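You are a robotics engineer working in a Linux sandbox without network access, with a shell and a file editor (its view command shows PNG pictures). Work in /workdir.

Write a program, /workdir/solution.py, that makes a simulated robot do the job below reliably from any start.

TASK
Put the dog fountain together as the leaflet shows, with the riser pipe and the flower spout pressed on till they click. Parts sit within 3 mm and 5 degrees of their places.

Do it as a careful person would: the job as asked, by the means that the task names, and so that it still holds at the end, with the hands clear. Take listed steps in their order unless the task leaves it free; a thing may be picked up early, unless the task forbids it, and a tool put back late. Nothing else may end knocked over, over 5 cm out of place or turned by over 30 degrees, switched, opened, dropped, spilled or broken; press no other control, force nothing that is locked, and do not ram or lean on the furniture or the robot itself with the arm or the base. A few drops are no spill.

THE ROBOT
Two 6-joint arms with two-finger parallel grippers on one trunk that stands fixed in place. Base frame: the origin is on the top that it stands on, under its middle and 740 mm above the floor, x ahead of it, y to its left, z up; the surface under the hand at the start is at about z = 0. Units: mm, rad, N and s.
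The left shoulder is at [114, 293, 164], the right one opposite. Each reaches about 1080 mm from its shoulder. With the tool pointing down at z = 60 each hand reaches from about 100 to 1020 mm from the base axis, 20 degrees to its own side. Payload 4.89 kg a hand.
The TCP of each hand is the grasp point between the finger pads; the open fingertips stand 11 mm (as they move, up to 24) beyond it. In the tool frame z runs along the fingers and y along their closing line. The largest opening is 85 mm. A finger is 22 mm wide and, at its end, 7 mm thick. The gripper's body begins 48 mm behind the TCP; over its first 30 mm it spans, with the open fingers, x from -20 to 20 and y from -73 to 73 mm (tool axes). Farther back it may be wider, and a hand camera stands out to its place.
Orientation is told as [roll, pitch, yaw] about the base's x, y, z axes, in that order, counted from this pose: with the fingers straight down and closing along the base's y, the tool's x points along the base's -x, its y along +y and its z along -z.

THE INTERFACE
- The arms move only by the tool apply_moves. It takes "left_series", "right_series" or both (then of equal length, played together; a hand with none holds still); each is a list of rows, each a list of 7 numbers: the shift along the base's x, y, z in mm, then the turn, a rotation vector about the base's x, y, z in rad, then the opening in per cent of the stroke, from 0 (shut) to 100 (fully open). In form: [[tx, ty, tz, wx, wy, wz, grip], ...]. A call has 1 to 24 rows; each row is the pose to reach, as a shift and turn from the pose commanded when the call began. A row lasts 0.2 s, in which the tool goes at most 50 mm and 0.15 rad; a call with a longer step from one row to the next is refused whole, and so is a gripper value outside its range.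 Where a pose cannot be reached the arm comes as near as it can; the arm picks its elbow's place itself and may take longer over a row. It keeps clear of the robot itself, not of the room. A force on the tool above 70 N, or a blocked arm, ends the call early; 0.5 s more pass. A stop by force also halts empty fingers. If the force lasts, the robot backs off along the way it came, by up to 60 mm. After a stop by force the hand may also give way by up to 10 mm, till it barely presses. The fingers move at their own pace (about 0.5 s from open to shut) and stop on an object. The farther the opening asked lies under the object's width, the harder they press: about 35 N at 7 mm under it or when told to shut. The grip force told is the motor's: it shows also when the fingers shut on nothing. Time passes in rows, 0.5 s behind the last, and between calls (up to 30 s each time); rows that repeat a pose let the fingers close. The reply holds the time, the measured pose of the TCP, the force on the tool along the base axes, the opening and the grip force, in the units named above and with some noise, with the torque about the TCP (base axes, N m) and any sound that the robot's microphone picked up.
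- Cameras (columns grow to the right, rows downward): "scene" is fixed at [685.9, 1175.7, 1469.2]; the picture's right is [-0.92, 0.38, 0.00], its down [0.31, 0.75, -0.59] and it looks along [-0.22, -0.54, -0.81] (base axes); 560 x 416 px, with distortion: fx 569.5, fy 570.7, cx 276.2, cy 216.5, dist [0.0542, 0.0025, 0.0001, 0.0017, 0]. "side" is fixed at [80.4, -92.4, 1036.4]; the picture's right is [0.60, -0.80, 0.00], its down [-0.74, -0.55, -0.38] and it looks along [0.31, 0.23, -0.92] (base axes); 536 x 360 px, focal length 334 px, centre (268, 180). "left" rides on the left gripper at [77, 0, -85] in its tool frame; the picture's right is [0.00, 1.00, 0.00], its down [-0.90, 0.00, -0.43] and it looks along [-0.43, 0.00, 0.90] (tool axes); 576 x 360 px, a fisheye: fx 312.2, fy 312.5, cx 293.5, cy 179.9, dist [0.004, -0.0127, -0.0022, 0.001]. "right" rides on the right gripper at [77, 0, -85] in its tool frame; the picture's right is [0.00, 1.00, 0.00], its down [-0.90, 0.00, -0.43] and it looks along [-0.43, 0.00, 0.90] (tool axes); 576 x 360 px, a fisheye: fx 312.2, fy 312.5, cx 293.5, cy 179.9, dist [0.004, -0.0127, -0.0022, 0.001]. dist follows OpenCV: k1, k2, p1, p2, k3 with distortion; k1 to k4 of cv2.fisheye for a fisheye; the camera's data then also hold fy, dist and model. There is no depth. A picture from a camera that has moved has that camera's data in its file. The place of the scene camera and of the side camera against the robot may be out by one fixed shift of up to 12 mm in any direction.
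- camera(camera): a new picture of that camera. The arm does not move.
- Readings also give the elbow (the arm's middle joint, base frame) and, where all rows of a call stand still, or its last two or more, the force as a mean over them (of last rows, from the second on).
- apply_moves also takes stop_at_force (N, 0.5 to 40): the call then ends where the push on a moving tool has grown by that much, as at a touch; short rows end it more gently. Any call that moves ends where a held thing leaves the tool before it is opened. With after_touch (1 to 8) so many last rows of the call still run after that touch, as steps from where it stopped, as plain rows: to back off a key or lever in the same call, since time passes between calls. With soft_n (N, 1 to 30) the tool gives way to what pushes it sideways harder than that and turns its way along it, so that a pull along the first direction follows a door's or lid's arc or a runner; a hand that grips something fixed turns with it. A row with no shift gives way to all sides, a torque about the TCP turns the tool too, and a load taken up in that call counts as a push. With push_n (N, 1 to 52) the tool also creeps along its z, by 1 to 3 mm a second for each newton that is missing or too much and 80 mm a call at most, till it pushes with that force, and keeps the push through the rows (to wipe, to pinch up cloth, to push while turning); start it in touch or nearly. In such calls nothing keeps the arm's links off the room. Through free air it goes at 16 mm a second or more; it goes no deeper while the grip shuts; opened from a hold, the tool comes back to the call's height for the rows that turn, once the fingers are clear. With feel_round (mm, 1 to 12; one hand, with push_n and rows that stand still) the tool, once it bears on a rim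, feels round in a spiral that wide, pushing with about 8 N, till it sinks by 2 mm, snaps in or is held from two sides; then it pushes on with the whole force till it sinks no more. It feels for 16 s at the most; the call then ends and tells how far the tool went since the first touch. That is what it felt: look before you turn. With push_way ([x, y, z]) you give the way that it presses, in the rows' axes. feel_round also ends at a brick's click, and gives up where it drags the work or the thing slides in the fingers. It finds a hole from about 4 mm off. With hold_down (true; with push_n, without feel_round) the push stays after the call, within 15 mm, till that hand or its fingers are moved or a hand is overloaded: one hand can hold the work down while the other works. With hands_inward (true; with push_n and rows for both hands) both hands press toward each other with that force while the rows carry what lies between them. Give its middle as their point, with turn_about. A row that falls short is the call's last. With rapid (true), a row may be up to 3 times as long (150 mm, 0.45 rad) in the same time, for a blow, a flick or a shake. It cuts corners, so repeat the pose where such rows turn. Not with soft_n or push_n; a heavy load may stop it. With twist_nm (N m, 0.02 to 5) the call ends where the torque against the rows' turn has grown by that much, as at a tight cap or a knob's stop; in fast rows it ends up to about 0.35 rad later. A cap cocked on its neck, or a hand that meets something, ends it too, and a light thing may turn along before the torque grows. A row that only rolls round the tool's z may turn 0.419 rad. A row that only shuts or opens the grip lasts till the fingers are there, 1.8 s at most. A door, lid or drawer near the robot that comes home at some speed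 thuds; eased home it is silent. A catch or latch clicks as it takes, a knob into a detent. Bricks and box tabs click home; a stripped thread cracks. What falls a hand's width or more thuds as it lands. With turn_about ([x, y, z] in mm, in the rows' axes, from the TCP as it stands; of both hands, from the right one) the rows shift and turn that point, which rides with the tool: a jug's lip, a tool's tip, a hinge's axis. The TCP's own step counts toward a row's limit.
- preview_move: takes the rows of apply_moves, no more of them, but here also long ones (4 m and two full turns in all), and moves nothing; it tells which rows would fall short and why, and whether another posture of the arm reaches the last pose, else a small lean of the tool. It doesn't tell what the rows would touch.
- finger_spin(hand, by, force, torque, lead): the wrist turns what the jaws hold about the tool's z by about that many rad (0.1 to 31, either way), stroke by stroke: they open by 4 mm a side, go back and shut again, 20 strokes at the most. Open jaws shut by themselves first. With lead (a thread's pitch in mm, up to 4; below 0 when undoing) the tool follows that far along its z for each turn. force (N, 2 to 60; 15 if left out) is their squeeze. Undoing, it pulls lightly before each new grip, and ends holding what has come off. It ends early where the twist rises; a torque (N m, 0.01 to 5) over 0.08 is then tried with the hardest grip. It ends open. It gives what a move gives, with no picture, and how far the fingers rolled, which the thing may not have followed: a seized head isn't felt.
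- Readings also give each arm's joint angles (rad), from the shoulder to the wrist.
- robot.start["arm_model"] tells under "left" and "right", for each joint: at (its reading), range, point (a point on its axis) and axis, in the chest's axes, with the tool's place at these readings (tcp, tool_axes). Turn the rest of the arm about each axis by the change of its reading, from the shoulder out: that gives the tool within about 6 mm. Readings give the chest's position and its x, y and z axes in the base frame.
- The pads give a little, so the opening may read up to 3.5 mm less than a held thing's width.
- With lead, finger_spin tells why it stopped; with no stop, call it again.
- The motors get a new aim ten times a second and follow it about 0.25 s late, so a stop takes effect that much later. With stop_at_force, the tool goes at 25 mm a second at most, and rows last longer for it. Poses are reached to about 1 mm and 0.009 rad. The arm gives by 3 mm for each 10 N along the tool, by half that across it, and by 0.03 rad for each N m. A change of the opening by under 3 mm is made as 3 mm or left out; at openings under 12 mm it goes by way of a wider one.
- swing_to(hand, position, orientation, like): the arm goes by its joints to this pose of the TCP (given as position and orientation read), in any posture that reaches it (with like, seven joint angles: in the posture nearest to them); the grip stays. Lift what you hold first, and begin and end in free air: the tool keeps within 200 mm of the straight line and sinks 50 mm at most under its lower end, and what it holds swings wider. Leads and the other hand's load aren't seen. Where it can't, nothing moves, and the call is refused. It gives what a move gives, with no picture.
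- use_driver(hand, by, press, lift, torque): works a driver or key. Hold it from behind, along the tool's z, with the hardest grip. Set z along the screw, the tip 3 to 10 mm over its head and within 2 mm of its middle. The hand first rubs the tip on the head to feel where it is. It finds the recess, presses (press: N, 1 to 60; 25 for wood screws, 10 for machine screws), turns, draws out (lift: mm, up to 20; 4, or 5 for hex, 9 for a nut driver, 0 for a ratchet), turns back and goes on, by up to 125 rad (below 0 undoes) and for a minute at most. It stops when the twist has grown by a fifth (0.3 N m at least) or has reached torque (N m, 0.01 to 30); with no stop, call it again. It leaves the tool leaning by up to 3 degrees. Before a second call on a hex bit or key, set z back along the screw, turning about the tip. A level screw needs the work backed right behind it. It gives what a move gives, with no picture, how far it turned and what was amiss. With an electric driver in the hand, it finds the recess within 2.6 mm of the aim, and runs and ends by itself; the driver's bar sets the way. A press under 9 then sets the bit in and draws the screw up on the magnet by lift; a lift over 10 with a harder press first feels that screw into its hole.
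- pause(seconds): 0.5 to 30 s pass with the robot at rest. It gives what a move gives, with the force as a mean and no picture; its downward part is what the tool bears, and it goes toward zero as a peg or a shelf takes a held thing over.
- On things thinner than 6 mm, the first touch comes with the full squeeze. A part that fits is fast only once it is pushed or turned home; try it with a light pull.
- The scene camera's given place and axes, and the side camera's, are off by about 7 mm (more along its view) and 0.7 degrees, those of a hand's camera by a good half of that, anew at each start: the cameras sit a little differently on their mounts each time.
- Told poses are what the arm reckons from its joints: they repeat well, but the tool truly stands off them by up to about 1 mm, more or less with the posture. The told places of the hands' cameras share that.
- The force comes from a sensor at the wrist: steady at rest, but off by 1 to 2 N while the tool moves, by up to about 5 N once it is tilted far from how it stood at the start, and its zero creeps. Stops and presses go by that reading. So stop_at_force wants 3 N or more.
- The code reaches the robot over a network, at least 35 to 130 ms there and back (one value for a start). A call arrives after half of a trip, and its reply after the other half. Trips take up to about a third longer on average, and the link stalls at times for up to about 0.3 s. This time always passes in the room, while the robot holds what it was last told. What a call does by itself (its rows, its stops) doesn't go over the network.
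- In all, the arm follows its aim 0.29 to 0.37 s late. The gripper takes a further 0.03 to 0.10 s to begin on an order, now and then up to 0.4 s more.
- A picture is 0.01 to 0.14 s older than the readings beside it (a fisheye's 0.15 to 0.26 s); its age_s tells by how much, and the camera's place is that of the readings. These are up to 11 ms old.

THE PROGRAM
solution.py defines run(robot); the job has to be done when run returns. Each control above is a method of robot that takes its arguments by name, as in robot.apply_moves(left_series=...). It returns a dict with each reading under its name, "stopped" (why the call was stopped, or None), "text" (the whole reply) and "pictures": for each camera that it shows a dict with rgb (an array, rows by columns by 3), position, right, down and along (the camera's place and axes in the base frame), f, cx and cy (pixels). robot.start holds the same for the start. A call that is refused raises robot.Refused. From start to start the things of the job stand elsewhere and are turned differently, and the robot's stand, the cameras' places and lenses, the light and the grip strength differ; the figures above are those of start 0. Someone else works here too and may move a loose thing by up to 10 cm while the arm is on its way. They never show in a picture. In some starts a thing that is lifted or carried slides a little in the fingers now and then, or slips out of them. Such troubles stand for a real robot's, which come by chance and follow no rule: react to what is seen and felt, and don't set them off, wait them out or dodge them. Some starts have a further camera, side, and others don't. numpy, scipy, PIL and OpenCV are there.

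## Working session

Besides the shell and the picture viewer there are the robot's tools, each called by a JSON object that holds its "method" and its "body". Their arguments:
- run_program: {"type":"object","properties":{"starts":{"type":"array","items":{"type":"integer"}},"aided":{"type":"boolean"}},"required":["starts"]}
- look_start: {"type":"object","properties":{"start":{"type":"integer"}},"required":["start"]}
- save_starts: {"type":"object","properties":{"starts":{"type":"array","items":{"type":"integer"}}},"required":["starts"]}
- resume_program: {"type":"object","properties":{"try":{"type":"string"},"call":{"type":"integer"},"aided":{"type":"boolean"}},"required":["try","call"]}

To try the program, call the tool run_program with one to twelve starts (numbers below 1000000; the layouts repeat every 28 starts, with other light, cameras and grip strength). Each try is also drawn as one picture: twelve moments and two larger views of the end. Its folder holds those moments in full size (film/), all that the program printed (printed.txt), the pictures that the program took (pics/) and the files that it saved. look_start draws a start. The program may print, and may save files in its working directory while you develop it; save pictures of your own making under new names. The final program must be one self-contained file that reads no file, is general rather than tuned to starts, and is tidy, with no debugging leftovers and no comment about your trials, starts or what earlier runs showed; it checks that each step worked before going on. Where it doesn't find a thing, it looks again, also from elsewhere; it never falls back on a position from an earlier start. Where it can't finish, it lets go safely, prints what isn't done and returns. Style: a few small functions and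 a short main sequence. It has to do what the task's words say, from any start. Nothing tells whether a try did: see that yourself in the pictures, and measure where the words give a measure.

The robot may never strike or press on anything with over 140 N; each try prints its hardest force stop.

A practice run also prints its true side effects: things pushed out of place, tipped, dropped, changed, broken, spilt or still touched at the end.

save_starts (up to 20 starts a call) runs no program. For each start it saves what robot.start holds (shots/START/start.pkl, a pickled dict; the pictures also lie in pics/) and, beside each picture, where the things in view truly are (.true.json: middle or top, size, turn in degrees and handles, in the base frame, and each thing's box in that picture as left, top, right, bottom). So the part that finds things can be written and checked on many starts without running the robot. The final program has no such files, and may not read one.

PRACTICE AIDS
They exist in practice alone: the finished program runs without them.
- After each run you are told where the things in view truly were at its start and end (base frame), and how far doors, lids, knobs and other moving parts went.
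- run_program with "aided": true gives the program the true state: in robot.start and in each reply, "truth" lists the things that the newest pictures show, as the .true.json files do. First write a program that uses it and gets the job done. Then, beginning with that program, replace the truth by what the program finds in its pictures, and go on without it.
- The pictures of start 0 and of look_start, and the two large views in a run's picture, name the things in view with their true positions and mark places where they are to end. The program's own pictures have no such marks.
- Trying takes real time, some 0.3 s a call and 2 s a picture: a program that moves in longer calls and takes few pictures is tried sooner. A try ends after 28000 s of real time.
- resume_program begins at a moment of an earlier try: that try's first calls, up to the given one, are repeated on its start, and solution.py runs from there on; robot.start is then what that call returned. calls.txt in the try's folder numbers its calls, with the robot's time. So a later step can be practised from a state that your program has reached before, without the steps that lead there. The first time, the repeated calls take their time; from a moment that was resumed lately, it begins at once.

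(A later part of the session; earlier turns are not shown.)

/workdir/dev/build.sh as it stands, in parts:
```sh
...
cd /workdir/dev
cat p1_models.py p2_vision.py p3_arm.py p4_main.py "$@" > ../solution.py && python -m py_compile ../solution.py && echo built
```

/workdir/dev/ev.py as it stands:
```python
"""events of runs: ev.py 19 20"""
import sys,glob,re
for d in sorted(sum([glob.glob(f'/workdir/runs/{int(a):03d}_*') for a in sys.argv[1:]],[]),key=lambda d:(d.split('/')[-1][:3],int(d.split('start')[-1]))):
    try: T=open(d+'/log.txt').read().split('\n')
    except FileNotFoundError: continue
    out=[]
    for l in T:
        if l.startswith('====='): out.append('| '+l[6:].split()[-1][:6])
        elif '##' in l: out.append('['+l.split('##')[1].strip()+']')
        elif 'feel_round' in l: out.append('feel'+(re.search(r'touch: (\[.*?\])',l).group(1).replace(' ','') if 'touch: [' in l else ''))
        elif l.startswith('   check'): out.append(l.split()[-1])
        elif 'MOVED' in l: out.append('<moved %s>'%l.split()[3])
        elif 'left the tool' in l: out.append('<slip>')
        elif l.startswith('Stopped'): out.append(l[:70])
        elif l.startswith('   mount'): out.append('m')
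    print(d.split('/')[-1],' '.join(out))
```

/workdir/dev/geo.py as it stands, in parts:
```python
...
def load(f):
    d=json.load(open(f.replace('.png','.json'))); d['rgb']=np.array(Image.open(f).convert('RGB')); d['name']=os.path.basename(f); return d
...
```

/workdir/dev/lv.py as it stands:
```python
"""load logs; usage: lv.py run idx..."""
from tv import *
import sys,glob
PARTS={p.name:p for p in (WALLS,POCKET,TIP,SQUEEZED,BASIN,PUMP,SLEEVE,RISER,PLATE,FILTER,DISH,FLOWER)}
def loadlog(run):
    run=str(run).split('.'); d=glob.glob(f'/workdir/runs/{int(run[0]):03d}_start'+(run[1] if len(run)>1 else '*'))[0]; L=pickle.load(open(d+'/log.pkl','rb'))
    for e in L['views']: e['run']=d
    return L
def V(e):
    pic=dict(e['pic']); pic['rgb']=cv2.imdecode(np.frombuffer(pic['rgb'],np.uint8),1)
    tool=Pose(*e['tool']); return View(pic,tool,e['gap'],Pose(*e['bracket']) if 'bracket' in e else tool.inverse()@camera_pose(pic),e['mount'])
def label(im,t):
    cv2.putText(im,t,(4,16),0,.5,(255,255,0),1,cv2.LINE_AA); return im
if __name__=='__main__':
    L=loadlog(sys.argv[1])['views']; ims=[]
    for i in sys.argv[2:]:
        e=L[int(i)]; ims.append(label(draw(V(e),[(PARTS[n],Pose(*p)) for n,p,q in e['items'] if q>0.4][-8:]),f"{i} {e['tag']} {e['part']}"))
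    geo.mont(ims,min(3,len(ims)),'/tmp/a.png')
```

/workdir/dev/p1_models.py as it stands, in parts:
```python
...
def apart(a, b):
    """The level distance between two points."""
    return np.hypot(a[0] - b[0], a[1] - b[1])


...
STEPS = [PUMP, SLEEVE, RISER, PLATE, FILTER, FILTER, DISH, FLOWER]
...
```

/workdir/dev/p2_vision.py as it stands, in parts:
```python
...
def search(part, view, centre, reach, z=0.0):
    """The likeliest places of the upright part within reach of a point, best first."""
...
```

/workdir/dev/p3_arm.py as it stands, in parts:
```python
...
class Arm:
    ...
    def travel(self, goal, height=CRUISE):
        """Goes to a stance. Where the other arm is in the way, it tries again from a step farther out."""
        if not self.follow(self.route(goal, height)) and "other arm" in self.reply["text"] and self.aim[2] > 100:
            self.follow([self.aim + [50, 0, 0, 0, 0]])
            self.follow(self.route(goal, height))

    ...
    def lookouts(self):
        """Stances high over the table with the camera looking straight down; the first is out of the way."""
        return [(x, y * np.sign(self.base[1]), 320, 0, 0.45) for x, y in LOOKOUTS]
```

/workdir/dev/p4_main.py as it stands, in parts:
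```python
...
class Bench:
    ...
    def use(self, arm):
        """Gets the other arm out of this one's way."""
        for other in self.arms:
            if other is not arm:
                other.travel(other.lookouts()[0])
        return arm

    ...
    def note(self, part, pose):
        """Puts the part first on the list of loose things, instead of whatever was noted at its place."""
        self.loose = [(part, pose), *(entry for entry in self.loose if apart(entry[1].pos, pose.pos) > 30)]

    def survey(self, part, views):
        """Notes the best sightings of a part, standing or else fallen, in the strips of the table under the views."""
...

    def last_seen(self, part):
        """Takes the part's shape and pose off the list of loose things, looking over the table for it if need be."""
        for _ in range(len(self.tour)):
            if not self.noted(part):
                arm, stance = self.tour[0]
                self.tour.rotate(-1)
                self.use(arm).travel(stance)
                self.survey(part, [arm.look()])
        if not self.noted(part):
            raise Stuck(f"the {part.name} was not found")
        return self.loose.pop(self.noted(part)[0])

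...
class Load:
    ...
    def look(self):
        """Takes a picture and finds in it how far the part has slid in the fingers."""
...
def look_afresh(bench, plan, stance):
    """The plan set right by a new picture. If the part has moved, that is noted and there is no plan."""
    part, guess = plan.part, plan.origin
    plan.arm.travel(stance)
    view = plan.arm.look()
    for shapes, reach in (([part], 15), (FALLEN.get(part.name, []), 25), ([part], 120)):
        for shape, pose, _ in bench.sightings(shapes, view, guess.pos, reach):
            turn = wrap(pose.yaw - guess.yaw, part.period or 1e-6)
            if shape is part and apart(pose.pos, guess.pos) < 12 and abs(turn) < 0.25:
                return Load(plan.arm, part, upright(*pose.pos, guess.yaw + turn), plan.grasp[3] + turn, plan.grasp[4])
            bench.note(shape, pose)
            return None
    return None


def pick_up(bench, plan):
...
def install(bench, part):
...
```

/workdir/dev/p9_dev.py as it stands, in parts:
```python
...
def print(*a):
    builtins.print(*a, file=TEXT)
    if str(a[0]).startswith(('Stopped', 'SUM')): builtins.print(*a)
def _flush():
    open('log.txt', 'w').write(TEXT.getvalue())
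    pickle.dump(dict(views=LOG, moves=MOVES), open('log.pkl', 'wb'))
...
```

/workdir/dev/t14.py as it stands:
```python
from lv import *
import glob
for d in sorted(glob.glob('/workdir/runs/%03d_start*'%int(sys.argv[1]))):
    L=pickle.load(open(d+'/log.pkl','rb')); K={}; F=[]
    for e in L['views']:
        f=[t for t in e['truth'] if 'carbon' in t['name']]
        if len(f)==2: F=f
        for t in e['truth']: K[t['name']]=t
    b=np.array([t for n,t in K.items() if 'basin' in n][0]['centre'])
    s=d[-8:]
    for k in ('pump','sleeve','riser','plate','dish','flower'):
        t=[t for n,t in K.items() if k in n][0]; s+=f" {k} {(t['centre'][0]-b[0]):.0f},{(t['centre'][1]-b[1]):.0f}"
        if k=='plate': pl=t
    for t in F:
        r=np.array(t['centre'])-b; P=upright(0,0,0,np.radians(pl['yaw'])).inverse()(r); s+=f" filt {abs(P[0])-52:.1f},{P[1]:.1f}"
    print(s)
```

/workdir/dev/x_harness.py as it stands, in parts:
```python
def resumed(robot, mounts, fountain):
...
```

```bash
cd /workdir/dev; python ev.py 44; python t14.py 44
```

```text
044_start56 m m | pump 0.98 | sleeve 1.0 | pipe 0.99 | plate 0.78 | filter feel[-0.7,1.6,-5.2] 1.0 | filter 0.98 | dish 0.88 | spout 1.0
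044_start57 m m | pump 0.98 | sleeve <slip> 1.0 | pipe 0.99 | plate <slip> [bring_over raised Dropped()] 0.69 | filter 1.0 | filter 1.0 | dish 0.92 | spout 1.0
044_start61 m m | pump 0.92 | sleeve <slip> [bring_over raised Dropped()] 1.0 | pipe 1.0 | plate <slip> [bring_over raised Dropped()] 0.81 | filter 1.0 | filter feel[-1.6,-3.0,0.1] 1.0 | dish 0.89 | spout 1.0
044_start63 <moved basin> m m m | pump 1.0 | sleeve 1.0 | pipe 0.99 | plate 0.84 | filter feel[-0.2,0.0,-5.7] 1.0 | filter 1.0 | dish 0.9 | spout 1.0
044_start67 m m | pump 0.94 | sleeve 1.0 | pipe 0.98 | plate 0.82 | filter 1.0 | filter 1.0 | dish 0.89 | spout 1.0
044_start68 m m | pump 1.0 | sleeve 1.0 | pipe 0.99 | plate 0.71 | filter 1.0 | filter 1.0 | dish 0.85 | spout <slip> [bring_over raised Dropped()] [pick_up failed] [pick_up failed] [stand_up] [pick_up failed] [stand_up] [set_down] [set_down] [stand_up] 1.0
044_start69 m m | pump 0.94 | sleeve 1.0 | pipe 0.99 | plate 0.92 | filter 1.0 | filter 1.0 | dish 0.91 | spout 0.98
044_start70 m m | pump 1.0 | sleeve [pick_up failed] [pick_up failed] 1.0 | pipe 1.0 | plate 0.84 | filter 1.0 | filter feel[0.1,-0.7,-5.1] 1.0 | dish 0.88 | spout 1.0
_start56 pump 0,1 sleeve 0,1 riser 0,1 plate 0,2 dish 1,2 flower 0,1 filt -2.0,-0.9 filt 2.0,0.9
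_start57 pump 1,0 sleeve 1,-1 riser 1,0 plate 1,-1 dish 0,0 flower 1,0 filt 1.1,0.7 filt -0.8,1.4
_start61 pump 0,-1 sleeve 0,0 riser 0,-1 plate 0,-2 dish 1,-1 flower 0,-1 filt -2.0,-0.7 filt 2.0,0.9
_start63 pump 0,0 sleeve 0,0 riser 0,0 plate -1,-1 dish 0,0 flower 0,0 filt 0.0,-1.0 filt -1.0,0.0
_start67 pump 0,-1 sleeve 0,0 riser 0,-1 plate 0,0 dish 0,0 flower 0,-1 filt 1.0,-0.0 filt 0.0,1.0
_start68 pump 1,-1 sleeve 1,0 riser 1,-1 plate 1,0 dish 1,0 flower 1,-1 filt 0.3,1.4 filt -0.0,2.5
_start69 pump 1,0 sleeve 0,0 riser 1,0 plate 1,-1 dish 1,0 flower 1,0 filt 2.0,-0.1 filt -1.0,1.1
_start70 pump 0,0 sleeve 1,0 riser 0,0 plate 1,0 dish 1,0 flower 0,0 filt 0.0,1.0 filt 0.0,1.0
```

View /workdir/runs/044_start68/film.png

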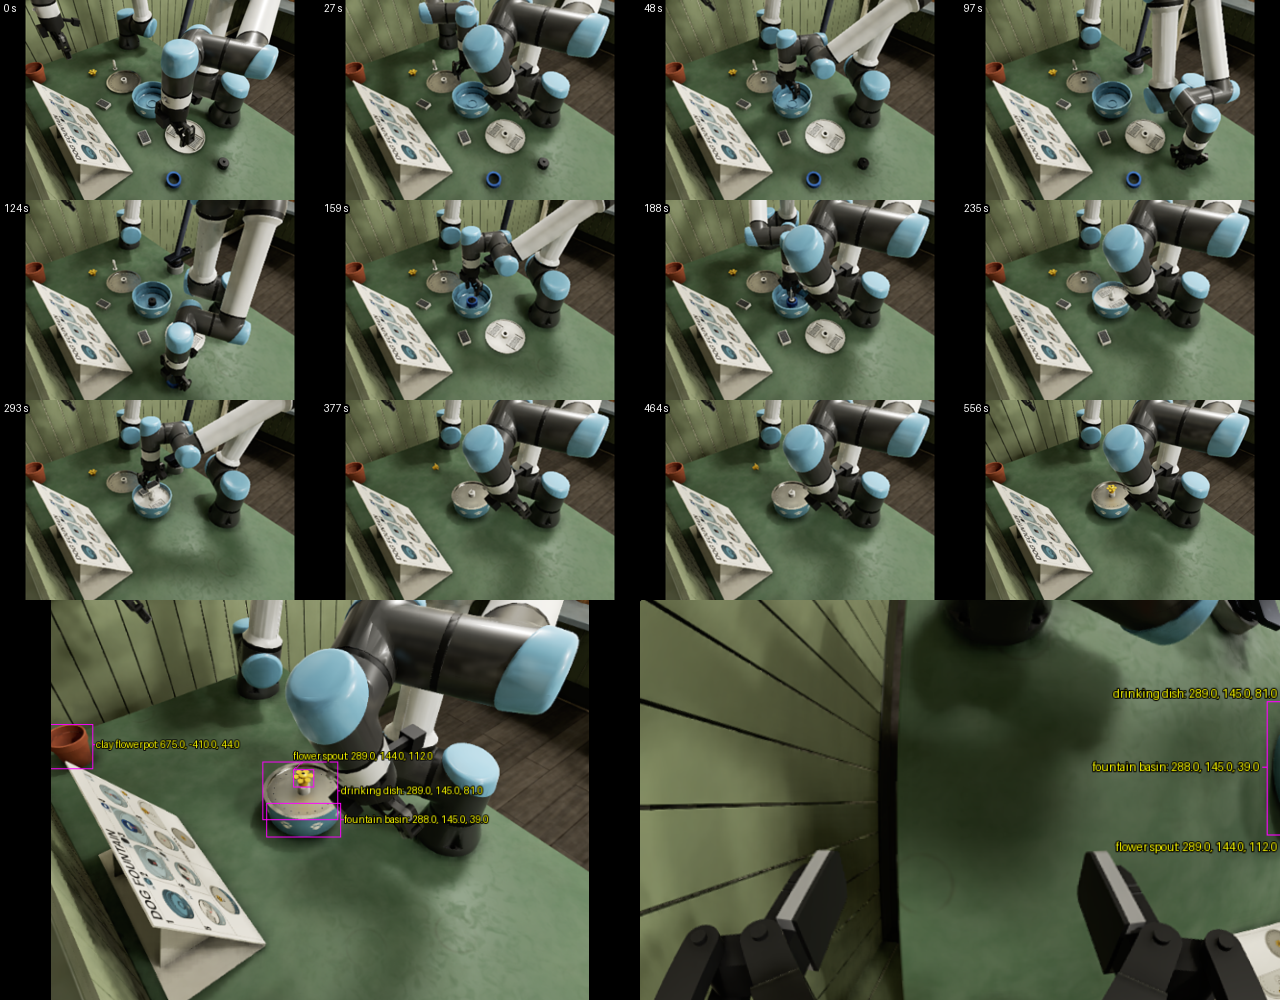

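```bash
cd /workdir/runs; awk '/===== flower/{f=1} f' 044_start68/log.txt | cut -c1-230 | head -120
```

```text
===== flower spout
 [204] look 60 find_seat right t=339.2 at [288.9  145.5  191.8    0.53   0.  ] gap 85.1 [([413.0, -265.0, 17.0], 163.0, 0, [0.0, 33.0])]
      search 60 drinking dish [([288.8, 144.6], -0.0, 0.93)] 0.1s
      search 60 riser's tip [([288.7, 145.0], -0.0, 0.77)] 0.0s
 [206] look 61 look_afresh right t=342.9 at [ 413.1  -265.7   102.1    -0.29    0.  ] gap 85.1 [([413.0, -265.0, 17.0], 163.0, 0, [0.0, 33.0])]
      search 61 flower spout [([413.3, -265.2], 0.75, 1.0)] 0.3s
 [209] look 62 close_in right t=348.0 at [ 414.   -264.9    31.7    -0.29    0.  ] gap 57.4 [([413.0, -265.0, 17.0], 163.0, 0, [0.0, 33.0])]
      fit flower spout [ 414.14 -264.81    0.  ] yaw 0.749 tilt 0.000 q 0.93 in hand [-0.17  0.26 31.7 ] 0.002
 [212] move t=353.0 {} at [ 379.5  -154.4   157.4    -0.08    0.  ] gap 0.0 F [-0.1  0.6  0.1] ['heard: thud', 'stopped in row 5 (right hand): the held thing left the tool; the commanded pose is now the measured one']
   ## bring_over raised Dropped()
 [216] look 63 install right t=357.6 at [ 379.2  -154.6   222.5    -0.08    0.  ] gap 85.1 [([282.0, -226.0, 18.0], -114.0, 66, [-9.0, 44.0])]
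 [220] look 64 find_seat right t=360.6 at [289.   144.8  191.4    0.53  -0.  ] gap 85.1 [([282.0, -226.0, 18.0], -114.0, 66, [-9.0, 44.0])]
      search 64 drinking dish [([289.0, 145.0], -0.0, 0.86)] 0.1s
      search 64 riser's tip [([289.0, 145.3], -0.0, 0.8)] 0.0s
 [222] look 65 look_afresh right t=363.7 at [ 379.   -154.4   101.9    -0.09   -0.  ] gap 85.1 [([282.0, -226.0, 18.0], -114.0, 66, [-9.0, 44.0])]
      search 65 flower spout [([381.9, -173.3], 0.524, 0.09)] 0.1s
      search 65 flower spout [([370.3, -179.3], -1.571, 0.0)] 1.7s
      search 65 flower spout [([378.9, -154.9], 0.873, 0.0)] 1.5s
      search 65 flower spout [([378.9, -154.9], 1.047, 0.0)] 1.5s
      search 65 flower spout [([355.9, -165.0], 0.349, 0.0)] 0.3s
      search 65 flower spout [([345.9, -163.5], 0.349, 0.0)] 1.4s
      search 65 flower spout [([371.8, -156.3], -1.571, 0.0)] 1.5s
      search 65 flower spout [([278.3, -222.5], 0.358, 0.33)] 2.3s
   ## pick_up failed
 [224] look 66 last_seen left t=307.5 at [369.8  460.2  320.3    0.     0.45] gap 84.7 [([282.0, -226.0, 18.0], -114.0, 66, [-9.0, 44.0])]
      search 66 flower spout [([68.5, 190.8], 0.034, 0.31)] 2.4s
      search 66 flower spout [([615.9, 271.7], -0.631, 0.85)] 19.7s
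      search 66 flower spout [([614.8, 271.8], -0.624, 0.85), ([69.5, 191.5], 1.46, 0.43), ([326.6, 237.2], 1.612, 0.42)] 19.5s
      search 66 flower spout [([614.8, 271.8], -0.624, 0.85), ([68.0, 190.0], 1.562, 0.41)] 19.4s
      search 66 flower spout [([325.5, 231.9], 0.666, 0.36)] 3.0s
      search 66 flower spout [([64.3, 191.7], 2.802, 0.35)] 18.4s
      search 66 flower spout [([235.0, 227.9], -2.822, 0.38)] 19.6s
 [228] look 67 look_afresh left t=409.6 at [429.3 272.2 165.5  -0.    0. ] gap 84.7 [([282.0, -226.0, 18.0], -114.0, 66, [-9.0, 44.0])]
      search 67 flower spout [([608.0, 272.5], 2.153, 0.32)] 0.9s
      search 67 flower spout [([608.0, 272.5], 2.153, 0.32)] 1.5s
      search 67 flower spout [([625.2, 290.7], 3.092, 0.33)] 1.6s
      search 67 flower spout [([624.2, 289.6], -2.731, 0.31)] 1.6s
      search 67 flower spout [([625.5, 281.2], 0.182, 0.27)] 0.3s
      search 67 flower spout [([642.4, 257.9], -0.789, 0.29)] 1.6s
      search 67 flower spout [([629.7, 283.3], 0.506, 0.33)] 1.6s
      search 67 flower spout [([678.2, 262.3], -1.044, 0.38)] 13.2s
   ## pick_up failed
   ## stand_up
 [230] look 68 last_seen right t=377.0 at [ 369.9  -460.    319.5     0.      0.45] gap 85.1 [([282.0, -226.0, 18.0], -114.0, 66, [-9.0, 44.0])]
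      search 68 flower spout [([283.9, -233.8], 0.48, 0.31)] 2.3s
      search 68 flower spout [([276.3, -224.8], 2.803, 0.84), ([278.5, -240.6], -2.202, 0.49), ([445.6, -586.6], -2.896, 0.43)] 20.1s
      search 68 flower spout [([276.5, -224.3], 2.776, 0.93), ([446.7, -588.4], -2.831, 0.46)] 20.4s
      search 68 flower spout [([276.5, -224.2], 2.778, 0.91), ([447.3, -588.7], -2.786, 0.42)] 20.6s
      search 68 flower spout [([459.5, -593.5], 0.032, 0.47)] 3.2s
      search 68 flower spout [([459.8, -593.3], -1.564, 0.52), ([283.2, -232.0], -1.117, 0.43)] 18.7s
      search 68 flower spout [([459.7, -593.6], -1.017, 0.52), ([282.8, -232.4], -0.779, 0.51)] 18.6s
 [234] look 69 look_afresh right t=467.2 at [ 276.3  -224.2   102.     -0.37    0.  ] gap 85.1 [([282.0, -226.0, 18.0], -114.0, 66, [-9.0, 44.0])]
      search 69 flower spout [([276.9, -228.9], 3.05, 0.54)] 0.9s
      search 69 flower spout [([276.7, -223.8], 2.714, 0.93)] 1.7s
      search 69 flower spout [([276.9, -228.9], 3.05, 0.54)] 1.5s
      search 69 flower spout [([280.4, -221.0], 2.409, 0.57)] 1.7s
      search 69 flower spout [([282.6, -226.6], 0.284, 0.53)] 0.6s
      search 69 flower spout [([281.5, -224.1], 2.771, 0.29)] 1.5s
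      search 69 flower spout [([279.8, -223.7], 2.225, 0.48)] 1.5s
   ## pick_up failed
   ## stand_up
 [238] look 70 look_afresh right t=478.1 at [ 276.3  -224.3   101.9    -0.43    0.  ] gap 85.1 [([282.0, -226.0, 18.0], -114.0, 66, [-9.0, 44.0])]
      search 70 flower spout [([276.6, -223.7], 2.713, 0.89), ([276.4, -234.9], -2.802, 0.42)] 1.2s
 [241] look 71 close_in right t=484.2 at [ 276.7  -223.6    27.5    -0.43    0.  ] gap 64.4 [([282.0, -226.0, 18.0], -114.0, 66, [-9.0, 44.0])]
      fit flower spout [ 277.03 -223.66    0.  ] yaw 2.718 tilt 0.000 q 0.94 in hand [-0.44  0.11 27.5 ] 0.004
 [245] move t=493.8 {'stop_at_force': 6.0} at [ 420.3  -310.     27.6    -1.57    0.  ] gap 48.8 F [-0.1  0.7  0.8] ['stopped in row 11 (right hand): touch']
   ## set_down
 [250] look 72 look_afresh right t=500.1 at [ 420.8  -303.3   102.8    -1.58   -0.45] gap 85.1 [([421.0, -316.0, 18.0], -180.0, 66, [-9.0, 44.0])]
      search 72 flower spout [([421.2, -309.8], 1.577, 1.0), ([427.3, -321.9], -0.913, 0.43)] 1.6s
 [253] look 73 close_in right t=506.6 at [ 420.9  -303.6    29.9    -1.57   -0.46] gap 64.4 [([421.0, -316.0, 18.0], -180.0, 66, [-9.0, 44.0])]
      fit flower spout [ 421.29 -310.46    0.  ] yaw 1.568 tilt 0.000 q 1.00 in hand [ 6.98  0.55 29.87] -0.455
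 [257] move t=515.3 {'stop_at_force': 6.0} at [ 420.2  -316.1    32.9    -1.57    0.67] gap 49.2 F [ 0.7 -0.7  2.5] ['stopped in row 11 (right hand): touch']
   ## set_down
   ## stand_up
 [264] look 74 find_seat right t=524.4 at [289.1  144.5  191.7    0.52   0.  ] gap 84.7 [([420.0, -310.0, 17.0], 180.0, 0, [0.0, 33.0])]
      search 74 drinking dish [([288.8, 144.7], -0.0, 0.86)] 0.1s
      search 74 riser's tip [([288.9, 145.1], -0.0, 0.8)] 0.0s
 [266] look 75 look_afresh right t=528.3 at [ 419.7 -309.9  102.7    0.    -0. ] gap 84.7 [([420.0, -310.0, 17.0], 180.0, 0, [0.0, 33.0])]
      search 75 flower spout [([419.7, -309.9], -0.003, 1.0)] 0.4s
 [269] look 76 close_in right t=533.5 at [ 420.2  -309.5    32.2    -0.01   -0.  ] gap 57.0 [([420.0, -310.0, 17.0], 180.0, 0, [0.0, 33.0])]
      fit flower spout [ 420.59 -309.65    0.  ] yaw 2.091 tilt 0.000 q 0.86 in hand [-0.33  0.23 32.2 ] -0.002
 [273] look 77 bring_over right t=540.5 at [289.3 144.8 156.7   0.5  -0. ] gap 43.7 [([289.0, 145.0, 141.0], -152.0, 0, [125.0, 158.0])]
      in hand [-0.47  0.85  1.09] 0.93
      search 77 drinking dish [([288.9, 144.8], -0.0, 0.86)] 0.1s
 [275] look 78 bring_over right t=542.1 at [289.9  144.4  147.8    0.53  -0.  ] gap 43.7 [([290.0, 144.0, 133.0], -150.0, 0, [116.0, 149.0])]
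      in hand [-0.49  0.83  1.09] 0.9
 [277] move t=545.5 {'stop_at_force': 6.0} at [289.6  144.5  128.6    0.53  -0.  ] gap 43.7 F [-0.1  0.3  1. ] ['stopped in row 6 (right hand): touch']
   stopped over the seat by 2.49 [288.9  144.79  97.49]
 [278] move t=547.0 {'stop_at_force': 15} at [290.   145.2  127.3    0.53  -0.  ] gap 43.7 F [-0.2  0.8 -0.9] ['heard: snap', 'stopped in row 5 (right hand): touch']
 [282] look 79 is_seated right t=551.5 at [289.5  144.7  192.7    0.53  -0.  ] gap 85.1 [([289.0, 144.0, 112.0], -150.0, 0, [95.0, 128.0])]
      search 79 flower spout [([288.4, 144.8], 0.52, 1.0)] 0.2s
      fit flower spout [288.38 144.83  95.04] yaw 1.568 tilt 0.000 q 1.00 in hand [ 1.09  1.65 97.65] -0.002
   check [-0.48 -0.27  0.04] 1.0
```

```bash
cd /workdir/runs; awk '/===== foam/{f=1} /===== riser/{f=0} f' 044_start57/log.txt | cut -c1-260 | head -40;  awk '/===== foam/{f=1} /===== riser/{f=0} f' 044_start70/log.txt | cut -c1-260 | head -50
```

```text
===== foam sleeve
 [61] look 22 find_seat left t=120.3 at [254.1 142.8 105.4  -0.    0. ] gap 85.2 [([427.0, 553.0, 11.0], -55.0, 0, [0.0, 22.0])]
      search 22 basin [([253.5, 143.0], -0.0, 1.0)] 0.0s
      search 22 pump [([254.1, 142.5], -0.0, 1.0), ([244.7, 142.6], -0.0, 0.64)] 0.0s
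 [63] look 23 look_afresh left t=124.5 at [427.8 552.3 102.   -0.    0. ] gap 85.2 [([427.0, 553.0, 11.0], -55.0, 0, [0.0, 22.0])]
      search 23 foam sleeve [([427.2, 552.3], -0.0, 1.0)] 0.1s
 [66] look 24 close_in left t=129.8 at [427.2 552.6  23.9  -0.    0. ] gap 70.5 [([427.0, 553.0, 11.0], -55.0, 0, [0.0, 22.0])]
      fit foam sleeve [426.85 552.65   0.  ] yaw -0.000 tilt 0.000 q 0.99 in hand [ 0.3   0.05 23.9 ] 0.002
 [70] look 25 bring_over left t=137.7 at [253.1 143.5 149.3  -0.    0. ] gap 38.4 [([253.0, 144.0, 136.0], -54.0, 0, [125.0, 147.0])]
      in hand [-0.    0.75 -0.02] 0.99
      search 25 basin [([253.6, 143.1], -0.0, 1.0), ([253.6, 143.1], -0.0, 1.0)] 0.0s
 [72] look 26 bring_over left t=139.7 at [254.5 142.6  87.4  -0.    0. ] gap 38.4 [([255.0, 143.0, 74.0], -54.0, 0, [63.0, 85.0])]
      in hand [-0.    0.71 -0.09] 1.0
 [74] move t=143.7 {'stop_at_force': 4} at [254.2 142.1  63.5  -0.    0. ] gap 38.4 F [-0.3 -0.3  0.7] ['stopped in row 8 (left hand): touch']
 [79] move t=155.8 {} at [255.7  141.    49.7   -0.     0.01] gap 54.0 F [-2.   1.1  1.2] ['stopped in row 12 (left hand): the held thing left the tool; the commanded pose is now the measured one']
 [85] look 27 is_seated left t=166.2 at [254.5  142.2  110.9   -0.     0.01] gap 84.9 [([255.0, 142.0, 26.0], -49.0, 0, [15.0, 37.0])]
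      search 27 foam sleeve [([254.3, 141.8], -0.0, 1.0)] 0.0s
      fit foam sleeve [254.48 141.77  14.63] yaw 1.571 tilt 0.000 q 1.00 in hand [-0.46 -0.92 96.27] 0.005
   check [ 0.35 -0.7  -0.37] 1.0
===== foam sleeve
 [61] look 22 find_seat left t=112.2 at [300.  135.5 104.4   0.    0. ] gap 85.2 [([376.0, 574.0, 11.0], -91.0, 0, [0.0, 22.0])]
      search 22 basin [([300.3, 135.6], -0.0, 1.0), ([300.3, 135.6], -0.0, 1.0)] 0.0s
      search 22 pump [([301.1, 135.4], -0.0, 1.0), ([290.8, 135.9], -0.0, 0.68)] 0.0s
 [63] look 23 look_afresh left t=116.2 at [377.7 573.8 102.5   0.    0. ] gap 85.2 [([376.0, 574.0, 11.0], -91.0, 0, [0.0, 22.0])]
      search 23 foam sleeve [([376.1, 573.9], -0.0, 0.99)] 0.1s
 [66] look 24 close_in left t=121.0 at [376.2 574.3  24.3   0.    0. ] gap 70.3 [([344.0, 640.0, 11.0], -93.0, 0, [0.0, 22.0])]
      fit foam sleeve [376.11 573.91   0.  ] yaw -0.000 tilt 0.000 q 0.00 in hand [ 0.04 -0.39 24.3 ] 0.002
   ## pick_up failed
 [73] look 25 find_seat left t=129.3 at [300.2 135.7 104.9   0.    0. ] gap 85.2 [([344.0, 640.0, 11.0], -93.0, 0, [0.0, 22.0])]
      search 25 basin [([300.4, 135.8], -0.0, 1.0), ([300.4, 135.8], -0.0, 1.0)] 0.0s
      search 25 pump [([301.2, 135.5], -0.0, 1.0), ([291.0, 135.9], -0.0, 0.6)] 0.0s
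 [75] look 26 look_afresh left t=133.2 at [376.2 573.4 102.1   0.    0. ] gap 85.2 [([344.0, 640.0, 11.0], -93.0, 0, [0.0, 22.0])]
      search 26 foam sleeve [([360.5, 595.4], -0.0, 0.07)] 0.1s
      search 26 foam sleeve [([344.6, 640.6], -0.0, 0.98)] 0.4s
   ## pick_up failed
 [79] look 27 find_seat left t=137.8 at [300.2 135.9 104.2   0.    0. ] gap 85.2 [([344.0, 640.0, 11.0], -93.0, 0, [0.0, 22.0])]
      search 27 basin [([300.3, 135.6], -0.0, 1.0)] 0.0s
      search 27 pump [([301.0, 135.4], -0.0, 0.96), ([290.8, 135.8], -0.0, 0.62)] 0.0s
 [81] look 28 look_afresh left t=142.2 at [344.6 640.9 102.4   0.    0. ] gap 85.2 [([344.0, 640.0, 11.0], -93.0, 0, [0.0, 22.0])]
      search 28 foam sleeve [([344.3, 641.0], -0.0, 1.0)] 0.1s
 [84] look 29 close_in left t=147.0 at [344.6 640.7  24.7   0.    0. ] gap 70.3 [([344.0, 640.0, 11.0], -93.0, 0, [0.0, 22.0])]
      fit foam sleeve [343.99 640.77   0.  ] yaw -0.000 tilt 0.000 q 0.99 in hand [ 0.56  0.02 24.7 ] 0.002
 [88] look 30 bring_over left t=154.1 at [300.  135.2 150.6   0.    0. ] gap 39.6 [([300.0, 136.0, 135.0], -93.0, 0, [124.0, 146.0])]
      in hand [-0.   -0.01 -0.37] 0.64
      search 30 basin [([300.5, 135.4], -0.0, 1.0)] 0.0s
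 [90] look 31 bring_over left t=155.8 at [300.7 135.2  90.    0.    0. ] gap 39.6 [([300.0, 135.0, 75.0], -93.0, 0, [64.0, 86.0])]
      in hand [-0.    0.02 -0.51] 0.68
 [92] move t=159.3 {'stop_at_force': 4} at [301.4 134.8  65.5   0.    0. ] gap 39.6 F [-0.8 -0.2  0.9] ['stopped in row 7 (left hand): touch']
 [103] look 32 is_seated left t=182.7 at [301.  134.8 110.    0.    0. ] gap 85.2 [([301.0, 135.0, 26.0], -98.0, 0, [15.0, 37.0])]
      search 32 foam sleeve [([300.8, 134.7], -0.0, 1.0)] 0.0s
      fit foam sleeve [301.19 134.72  14.12] yaw 1.571 tilt 0.000 q 1.00 in hand [-0.38 -0.08 95.88] 0.002
   check [ 0.19 -0.64 -0.88] 1.0
```

```bash
cd /workdir/dev; cat > t30.py <<'E'
import glob,re
for d in sorted(glob.glob('/workdir/runs/0[234]*_start*')):
    if d.split('/')[-1][:3] in ('041','042','043'): continue
    try: T=open(d+'/log.txt').read().split('\n')
    except FileNotFoundError: continue
    part=''; basin=None; grip=None
    for i,l in enumerate(T):
        if l.startswith('====='): part=l[6:]
        if 'close_in' in l and ' look ' in l: grip=re.search(r't=([\d.]+) at (\[.*?\])',l).groups()
        if 'find_seat' in l and ' look ' in l: basin=re.search(r' at (\[.*?\])',l).group(1)
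        if 'raised Dropped' in l:
            prev=[x for x in T[max(0,i-3):i] if ' move ' in x]
            print(d.split('/')[-1],part,'grip',grip,'seat',basin and basin[:16], '|', prev[-1][:100] if prev else T[i-1][:100])
E
python t30.py; ls /workdir/runs | wc -l
```

```text
023_start15 flower spout grip ('368.9', '[ 381.7  -192.     32.     -0.22   -0.01]') seat [231.8  141.2  1 |  [229] move t=372.4 {} at [ 381.3  -192.1   119.9    -0.22   -0.01] gap 9.2 F [-0.6 -0.8 -0.3] ['sto
023_start17 drinking dish grip ('364.7', '[297.8  -95.7   29.5    0.01   0.  ]') seat [296.8  135.6  1 |  [241] move t=368.0 {} at [297.3  -95.8  116.5    0.01   0.  ] gap 0.0 F [-0.9  0.2 -0.2] ['stopped 
024_start33 pump grip ('112.5', '[204.6  561.7   34.     0.9    0.24]') seat [299.5  142.5  1 |  [65] move t=117.8 {} at [327.3  475.7  159.5    0.67   0.24] gap 0.0 F [-0.7 -0.3  0.3] ['heard: th
029_start42 pump grip ('95.0', '[245.1  569.7   33.8    0.6    0.12]') seat [301.8  136.6  1 |  [47] move t=98.0 {} at [245.   569.   121.3    0.6    0.12] gap 18.9 F [-0.2  0.  -0.2] ['stopped i
039_start44 filter plate grip ('285.0', '[295.9  375.1   30.4   -0.75   0.12]') seat [300.7  136.3  1 |  [162] move t=288.1 {} at [295.7  374.8  118.    -0.75   0.12] gap 0.0 F [ 0.5  0.5 -0.4] ['stopped 
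040_start56 pump grip ('121.0', '[284.  577.3  32.2   0.6   0. ]') seat [223.3 159.5 106 |  [60] move t=123.9 {} at [283.9 577.1 119.7   0.6   0. ] gap 0.0 F [-0.2 -0.6 -0.3] ['stopped in row
040_start56 carbon filter grip ('302.0', '[480.5  181.8   23.     0.14  -0.  ]') seat [223.1  107.8  1 |  [180] move t=305.8 {} at [479.8  181.9  110.7    0.14   0.  ] gap 0.0 F [ 0.   0.  -0.4] ['stopped 
040_start57 flower spout grip ('421.1', '[ 398.8  -277.7    31.5    -0.48   -0.01]') seat [253.8  143.4  1 |  [245] move t=424.7 {} at [ 398.2  -277.6   120.     -0.48   -0.01] gap 4.5 F [ 0.1  0.4 -0.5] ['sto
044_start57 filter plate grip ('221.6', '[277.8  381.4   31.2   -0.66   0.24]') seat [256.   140.   1 |  [126] move t=225.0 {} at [277.8  381.3  119.3   -0.66   0.24] gap 0.0 F [ 0.6 -0.6  0.3] ['stopped 
044_start61 foam sleeve grip ('127.2', '[460.9 446.7  24.9  -0.    0. ]') seat [294.8 142.4 105 |  [73] move t=131.5 {} at [460.6 446.8 112.8  -0.    0. ] gap 34.7 F [-0.5  0.3  0.1] ['stopped in ro
044_start61 filter plate grip ('237.1', '[260.3  377.9   31.5   -0.53   0.24]') seat [298.   138.9  1 |  [148] move t=240.1 {} at [268.5  377.4  117.5   -0.53   0.24] gap 0.0 F [ 0.7 -0.9  0. ] ['stopped 
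044_start68 flower spout grip ('348.0', '[ 414.   -264.9    31.7    -0.29    0.  ]') seat [288.9  145.5  1 |  [212] move t=353.0 {} at [ 379.5  -154.4   157.4    -0.08    0.  ] gap 0.0 F [-0.1  0.6  0.1] ['hea
139
```

```bash
cd /workdir/dev; cat mkx.py x_harness.py; cat x1.py; grep -n -E "mount|MOVED|=====" ../runs/043_start63/log.txt | cut -c1-220 | head; grep -n " look " ../runs/043_start63/log.txt | cut -c1-150 | head -40
```

```text
"""mkx.py run.start call : prints the state for a resume"""
from lv import *
L=loadlog(sys.argv[1])['views']; call=int(sys.argv[2])
m=[[x['mount'] for x in L if x['side']==s and x['mount'].any()][-1] for s in ('left','right')]
e=[x for x in L if x['call']<=call][-1]
b=[t for t in e['truth'] if 'basin' in t['name']] or [t for x in L if x['call']<=call for t in x['truth'] if 'basin' in t['name']][-1:]
print('MOUNTS =',[(x*[1,1,1,1e3,1e3,1e3]).round(2).tolist() for x in m],'; FOUNT =',b[0]['centre'][:2])


def resumed(robot, mounts, fountain):
    for name in ('camera', 'apply_moves', 'preview_move', 'pause', 'swing_to'):
        def wrapped(_f=getattr(robot, name), _n=name, **k):
            CALLS[0] += 1
            r = _f(**k)
            if _n == 'camera': TRUTH[0] = r.get('truth', [])
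            return r
        setattr(robot, name, wrapped)
    if 'arm_model' not in robot.start:
        robot.start['arm_model'] = {'left': {'point': [[60, 420, 0]]}, 'right': {'point': [[60, -420, 0]]}}
    robot.start.setdefault('pictures', {})
    for side in ('left', 'right'):
        robot.start['pictures'][side] = robot.camera(camera=side)['pictures'][side]
    bench = Bench(robot)
    for arm, m in zip(bench.arms, mounts): arm.mount = np.array(m) * [1, 1, 1, 1e-3, 1e-3, 1e-3]
    bench.fountain = upright(*fountain)
    return bench

def full(name):
    return [(t['centre'], t['yaw'], t['tilt']) for t in TRUTH[0] if name in t['name']]

def _run(robot):
    """Lays the flower down in various attitudes, then has the program stand it up."""
    bench = Bench(robot)
    for arm in bench.arms:
        arm.travel(arm.lookouts()[0], 340)
    views = [view for arm in reversed(bench.arms) for view in calibrate(bench, arm)]
    for part in sorted(set(STEPS), key=lambda part: -part.radius):
        bench.survey(part, views)
    rng = np.random.default_rng(int(abs(bench.fountain.pos[0]) * 100))
    part = FLOWER; CUR[0] = part.name; print('=====', part.name); drops = 0
    for n in range(16):
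        try:
            plan = plan_grasp(bench, part)
        except Stuck:
            print('SUM lost'); break
        if plan and plan.part.fallen:
            stand_up(bench, part, plan); plan.arm.travel(np.r_[plan.arm.aim[:2], 165, plan.arm.aim[3], 0]); plan.arm.look()
            print('SUM   after stand_up', FALLEN[part.name].index(plan.part), plan.arm.side, full(part.name))
            continue
        if drops == 3: break
        load = plan and pick_up(bench, plan)
        if not load:
            print('SUM   no', 'load' if plan else 'plan'); continue
        arm = load.arm; drops += 1
        arm.follow([raised(arm.aim, 60)])
        arm.travel(np.r_[400, -250, arm.aim[2], rng.uniform(-1.9, 1.9), rng.choice([-0.3, 0.3])], 100)
        arm.follow([raised(arm.aim, -25)])
        load.let_go()
        arm.follow([np.r_[arm.aim[:2], 260, 0, 0.45]])
        arm.look()
        print('SUM dropped', full(part.name))
        bench.note(part, upright(*load.pose.pos[:2]))
    bench.use(None)
12:   !! MOVED fountain basin [259.0, 144.0, 39.0] [163.0, 131.0, 39.0] 0
15:   mount [ 1.79  0.26 10.38 -3.44  3.26  5.56] [258.65 143.09   0.  ] [0.78, 1.0, 0.98, 0.99, 0.1, 0.07, 0.05] [([163.0, 131.0, 39.0], -96.0, 0, [0.0, 78.0])]
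33:   mount [ 1.64  0.6  10.25 -2.75  3.79  4.83] [163.29 129.97   0.  ] [0.91, 0.97, 0.89, 0.95, 0.88, 0.99, 0.97] [([163.0, 131.0, 39.0], -96.0, 0, [0.0, 78.0])]
47:   mount [-2.79  0.85  6.06  2.14 -1.96  5.08] [162.28 130.77   0.  ] [0.78, 0.98, 0.96, 1.0, 0.82, 0.99, 0.98] [([163.0, 131.0, 39.0], -96.0, 0, [0.0, 78.0])]
83:===== flower spout
1: [3] look 0 calibrate right t=6.1 at [ 369.9  -459.6   320.2     0.      0.45] gap 85.3 
2: [5] look 1 calibrate right t=9.0 at [ 430.2  -169.5   320.2     0.      0.45] gap 85.3 
8: [7] look 2 calibrate right t=14.8 at [253.3 142.  175.1   0.    0. ] gap 85.3 
9: [9] look 3 calibrate right t=18.1 at [253.6 171.8 174.8  -1.3  -0. ] gap 85.3 
10: [11] look 4 calibrate right t=21.6 at [304.   71.9 190.3   0.    0.4] gap 85.3 
11: [13] look 5 calibrate right t=23.7 at [273.1 142.1 105.2  -0.    0. ] gap 85.3 
13: [15] look 6 calibrate right t=25.6 at [253.4 211.9 175.   -0.    0. ] gap 85.3 
14: [17] look 7 calibrate right t=28.9 at [254.2 112.  174.9   1.3   0. ] gap 85.3 
16: [19] look 8 calibrate right t=32.6 at [299.8  -59.4  320.    -0.     0.45] gap 85.3 
22: [21] look 9 calibrate right t=37.8 at [159.4 127.9 174.8  -0.   -0. ] gap 85.3 
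25: [25] look 10 calibrate right t=43.1 at [187.7 151.  175.1  -1.    0. ] gap 85.3 
26: [27] look 11 calibrate right t=46.0 at [209.6   58.2  189.9    0.     0.41] gap 85.3 
27: [29] look 12 calibrate right t=48.0 at [179.7 128.4 105.3   0.    0. ] gap 85.3 
30: [33] look 13 calibrate right t=52.1 at [194.7 170.9 148.1   0.   -0. ] gap 85.3 
32: [37] look 14 calibrate right t=57.9 at [159.1  97.7 175.5   1.3  -0. ] gap 85.3 
34: [39] look 15 calibrate left t=2.4 at [369.8  460.   320.1   -0.     0.45] gap 85.3 
35: [41] look 16 calibrate left t=65.3 at [429.8  170.3  320.    -0.     0.45] gap 85.3 
41: [43] look 17 calibrate left t=71.0 at [162.6 133.5 174.6  -0.    0. ] gap 85.3 
42: [45] look 18 calibrate left t=74.4 at [163.3 162.7 174.8  -1.3   0. ] gap 85.3 
43: [47] look 19 calibrate left t=77.9 at [213.3  63.2 190.2   0.    0.4] gap 85.3 
44: [49] look 20 calibrate left t=79.9 at [182.6 133.3 105.7  -0.    0. ] gap 85.3 
45: [51] look 21 calibrate left t=81.8 at [163.6 202.5 174.7  -0.    0. ] gap 85.3 
46: [53] look 22 calibrate left t=85.3 at [162.8 102.9 175.2   1.3   0. ] gap 85.3 
84: [58] look 23 look_afresh right t=121.9 at [ 393.3 -242.5  102.2   -0.4    0. ] gap 85.3 [([393.0, -243.0, 17.0], -142.0, 0, [0.0, 33.0])]
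86: [61] look 24 close_in right t=127.3 at [ 393.1 -242.9   32.    -0.4    0. ] gap 57.1 [([393.0, -243.0, 17.0], -142.0, 0, [0.0, 33.0])]
88: [70] look 25 _run right t=144.9 at [ 399.9  -250.8   259.7     0.      0.46] gap 85.3 [([393.0, -352.0, 17.0], 33.0, 180, [0.0, 33.0])]
90: [74] look 26 look_afresh right t=147.3 at [ 385.3 -251.6  102.9    0.     0. ] gap 85.3 [([393.0, -352.0, 17.0], 33.0, 180, [0.0, 33.0])]
95: [76] look 27 last_seen left t=118.8 at [370.   460.   319.7   -0.     0.45] gap 85.3 [([393.0, -352.0, 17.0], 33.0, 180, [0.0, 33.0])]
103: [77] look 28 last_seen right t=153.5 at [ 370.3  -459.7   319.9    -0.      0.45] gap 85.3 [([393.0, -352.0, 17.0], 33.0, 180, [0.0, 33.0])]
105: [81] look 29 look_afresh right t=190.3 at [ 391.8  -355.7   101.7    -0.48    0.  ] gap 85.3 [([393.0, -352.0, 17.0], 33.0, 180, [0.0, 33.0])]
110: [84] look 30 last_seen left t=199.5 at [430.   169.8  320.    -0.     0.45] gap 85.3 [([393.0, -352.0, 17.0], 33.0, 180, [0.0, 33.0])]
118: [87] look 31 last_seen right t=235.2 at [ 429.7  -169.4   320.1     0.      0.45] gap 85.3 [([393.0, -352.0, 17.0], 33.0, 180, [0.0, 33.0])]
126: [91] look 32 look_afresh right t=268.5 at [ 393.7  -352.9   102.3    -0.48    0.  ] gap 85.3 [([393.0, -352.0, 17.0], 33.0, 180, [0.0, 33.0])]
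133: [94] look 33 close_in right t=280.8 at [ 392.2  -352.6    24.7    -0.47    0.  ] gap 58.3 [([393.0, -352.0, 17.0], 33.0, 180, [0.0, 33.0])]
137: [103] look 34 look_afresh right t=298.4 at [ 419.9  -323.5   102.2    -1.57    1.  ] gap 85.3 [([420.0, -310.0, 17.0], -30.0, 180, [0.0, 33.0])]
144: [106] look 35 close_in right t=310.4 at [ 418.9  -323.6    24.3    -1.56    1.  ] gap 58.3 [([420.0, -310.0, 17.0], -30.0, 180, [0.0, 33.0])]
149: [115] look 36 _run right t=327.8 at [ 419.6  -295.6   164.7    -1.56    0.01] gap 85.3 [([426.0, -295.0, 18.0], 13.0, 66, [-9.0, 44.0])]
151: [119] look 37 look_afresh right t=332.8 at [ 419.6  -310.1   101.8     0.52    0.01] gap 85.3 [([426.0, -295.0, 18.0], 13.0, 66, [-9.0, 44.0])]
156: [122] look 38 last_seen left t=342.1 at [299.6   59.5  320.3   -0.     0.45] gap 85.3 [([426.0, -295.0, 18.0], 13.0, 66, [-9.0, 44.0])]
164: [125] look 39 last_seen right t=378.6 at [299.9  -59.4  320.1    0.01   0.45] gap 85.3 [([426.0, -295.0, 18.0], 13.0, 66, [-9.0, 44.0])]
```

```bash
cd /workdir/dev; mkdir -p v44; cp p*.py v44/
python - <<'E'
s=open('p4_main.py').read()
s=s.replace('''    def last_seen(self, part):''','''    def lost_near(self, place):
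        """Has the next search for a part begin at the lookouts nearest to a place."""
        self.tour = deque(sorted(self.tour, key=lambda stop: apart(stop[1], place)))

    def last_seen(self, part):''')
s=s.replace('''            bench.note(shape, pose)
            return None
    return None
''','''            bench.note(shape, pose)
            return None
    bench.lost_near(guess.pos)
    return None
''')
open('p4_main.py','w').write(s)
E
python mkx.py 43.63 53 > xa.txt; cat xa.txt
cat > x1.py <<E

$(cat xa.txt)
def run(robot):
    bench = resumed(robot, MOUNTS, FOUNT)
    print([a.base for a in bench.arms])
    try:
        views = []
        for arm in bench.arms:
            bench.use(arm)
            for stance in arm.lookouts()[:2]:
                arm.travel(stance); views.append(arm.look())
        for part in sorted(set(STEPS), key=lambda part: -part.radius):
            bench.survey(part, views)
        for part in STEPS:
            install(bench, part)
    except Stuck as t:
        print('Stopped', t)
    finally:
        _flush()
    bench.use(None)
E
./build.sh p9_dev.py x_harness.py x1.py; sed -n 50,58p ../runs/043_start63/calls.txt | cut -c1-150
```

```text
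MOUNTS = [[-2.79, 0.85, 6.06, 2.14, -1.96, 5.08], [1.64, 0.6, 10.25, -2.75, 3.79, 4.83]] ; FOUNT = [163.0, 131.0]
built
50 81.8 s apply_moves
51 81.9 s camera
52 85.3 s apply_moves
53 85.5 s camera
54 118.8 s apply_moves
55 119.0 s preview_move
56 119.1 s preview_move
57 121.9 s apply_moves
58 122.0 s camera
```

```bash
cd /workdir; python -c "
import pickle,glob
f=sorted(glob.glob('shots/*/start.pkl'))[:3]
for g in f:
    s=pickle.load(open(g,'rb')); print(s['arm_model']['left']['point'][:2], s['arm_model']['right']['point'][0])
"
```

```text
[[60.0, 420.0, 0.0], [114.2, 293.1, 0.0]] [60.0, -420.0, 0.0]
[[60.0, 420.0, 0.0], [100.7, 288.1, 0.0]] [60.0, -420.0, 0.0]
[[60.0, 420.0, 0.0], [117.0, 294.3, 0.0]] [60.0, -420.0, 0.0]
```

{"method": "resume_program", "body": {"try": "043_start63", "call": 53, "aided": true}}

```text
start 63: the program ran to its end; ended at 438 s after 206 calls; force stops 0; side effects: none; picture: runs/045_start63/film.png
truly, at the start (base frame, mm): fountain basin middle [259.0, 144.0, 39.0], turned -98.0 degrees; cordless pump middle [222.0, 579.0, 21.0], turned -91.0 degrees; foam sleeve middle [406.0, 571.0, 11.0], turned -77.0 degrees; filter plate middle [293.0, 379.0, 11.0], turned -76.0 degrees; carbon filter middle [454.0, 217.0, 9.0], turned 21.0 degrees; carbon filter middle [451.0, 85.0, 9.0], turned 5.0 degrees; drinking dish middle [274.0, -86.0, 11.0], turned -92.0 degrees; riser pipe middle [201.0, -220.0, 33.0], turned -171.0 degrees; flower spout middle [393.0, -243.0, 17.0], turned -142.0 degrees; leaflet middle [630.0, 179.0, 133.0], turned -86.0 degrees; clay flowerpot middle [665.0, 730.0, 44.0], turned 180.0 degrees; clay flowerpot middle [675.0, -410.0, 44.0], turned 180.0 degrees
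truly, at the end (base frame, mm): fountain basin middle [163.0, 131.0, 39.0], turned -96.0 degrees; cordless pump middle [163.0, 130.0, 30.0], turned -150.0 degrees; foam sleeve middle [163.0, 131.0, 26.0], turned -76.0 degrees; filter plate middle [163.0, 130.0, 56.0], turned -90.0 degrees; carbon filter middle [163.0, 78.0, 57.0], turned 91.0 degrees; carbon filter middle [163.0, 183.0, 57.0], turned -90.0 degrees; drinking dish middle [163.0, 131.0, 81.0], turned -64.0 degrees; riser pipe middle [163.0, 130.0, 72.0], turned 166.0 degrees; flower spout middle [163.0, 130.0, 112.0], turned -90.0 degrees; clay flowerpot middle [675.0, -410.0, 44.0], turned 180.0 degrees; leaflet middle [630.0, 179.0, 133.0], turned -86.0 degrees
```

```bash
cd /workdir/dev; python ev.py 45; grep -E " move |##" ../runs/045_start63/log.txt | cut -c1-260
```

```text
045_start63 | pump 0.98 | sleeve 1.0 | pipe 0.99 | plate 0.83 | filter feel[0.1,0.2,-5.7] 1.0 | filter 1.0 | dish 0.8 | spout 1.0
 [32] move t=159.8 {'stop_at_force': 6.0} at [165.8  130.5   42.7    0.     0.11] gap 40.0 F [ 0.4 -0.4  1.1] ['stopped in row 6 (left hand): touch']
 [53] move t=189.8 {'stop_at_force': 4} at [164.4 131.1  63.9   0.   -0. ] gap 38.0 F [ 0.9  0.5 -0.6] ['stopped in row 7 (left hand): touch']
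 [82] move t=243.6 {'stop_at_force': 6.0} at [162.7  129.9   89.9    0.5   -0.01] gap 15.9 F [0.2 0.1 0.8] ['stopped in row 7 (right hand): touch']
 [83] move t=245.1 {'stop_at_force': 15} at [162.9  130.1   89.     0.5   -0.01] gap 15.9 F [ 0.1  0.  -0.8] ['heard: snap', 'stopped in row 4 (right hand): touch']
 [108] move t=284.7 {'stop_at_force': 6.0} at [163.9  128.2   75.2   -0.86   0.12] gap 31.3 F [1.2 1.2 1. ] ['stopped in row 20 (left hand): touch']
 [131] move t=321.2 {'stop_at_force': 6.0} at [162.9   77.9   78.4    1.58   0.01] gap 66.1 F [0.  0.5 0.5] ['stopped in row 5 (left hand): touch']
 [133] move t=324.8 {'push_n': 9, 'feel_round': 3, 'push_way': [0, 0, -1]} at [162.9   78.7   72.5    1.58  -0.  ] gap 66.1 F [0.  1.  0.8] ['the left tool went since the first touch: [0.1, 0.2, -5.7]', 'stopped in row 2 (left hand): it sank and bears again, o
 [157] move t=363.4 {'stop_at_force': 6.0} at [162.2  181.8   72.3   -1.56   0.  ] gap 66.1 F [0.4 0.1 1. ] ['stopped in row 6 (left hand): touch']
 [179] move t=398.9 {'stop_at_force': 6.0} at [162.9  130.2   99.     0.5   -0.01] gap 31.9 F [ 0.1  0.1 -1.6] ['stopped in row 14 (right hand): touch']
 [200] move t=427.2 {'stop_at_force': 6.0} at [163.2  130.   128.1    0.53  -0.02] gap 43.5 F [-0.3 -0.2  1.1] ['stopped in row 7 (right hand): touch']
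 [201] move t=428.8 {'stop_at_force': 15} at [163.7  130.7  126.8    0.53  -0.02] gap 43.5 F [ 0.  -0.6 -0.6] ['heard: snap', 'stopped in row 5 (right hand): touch']
```

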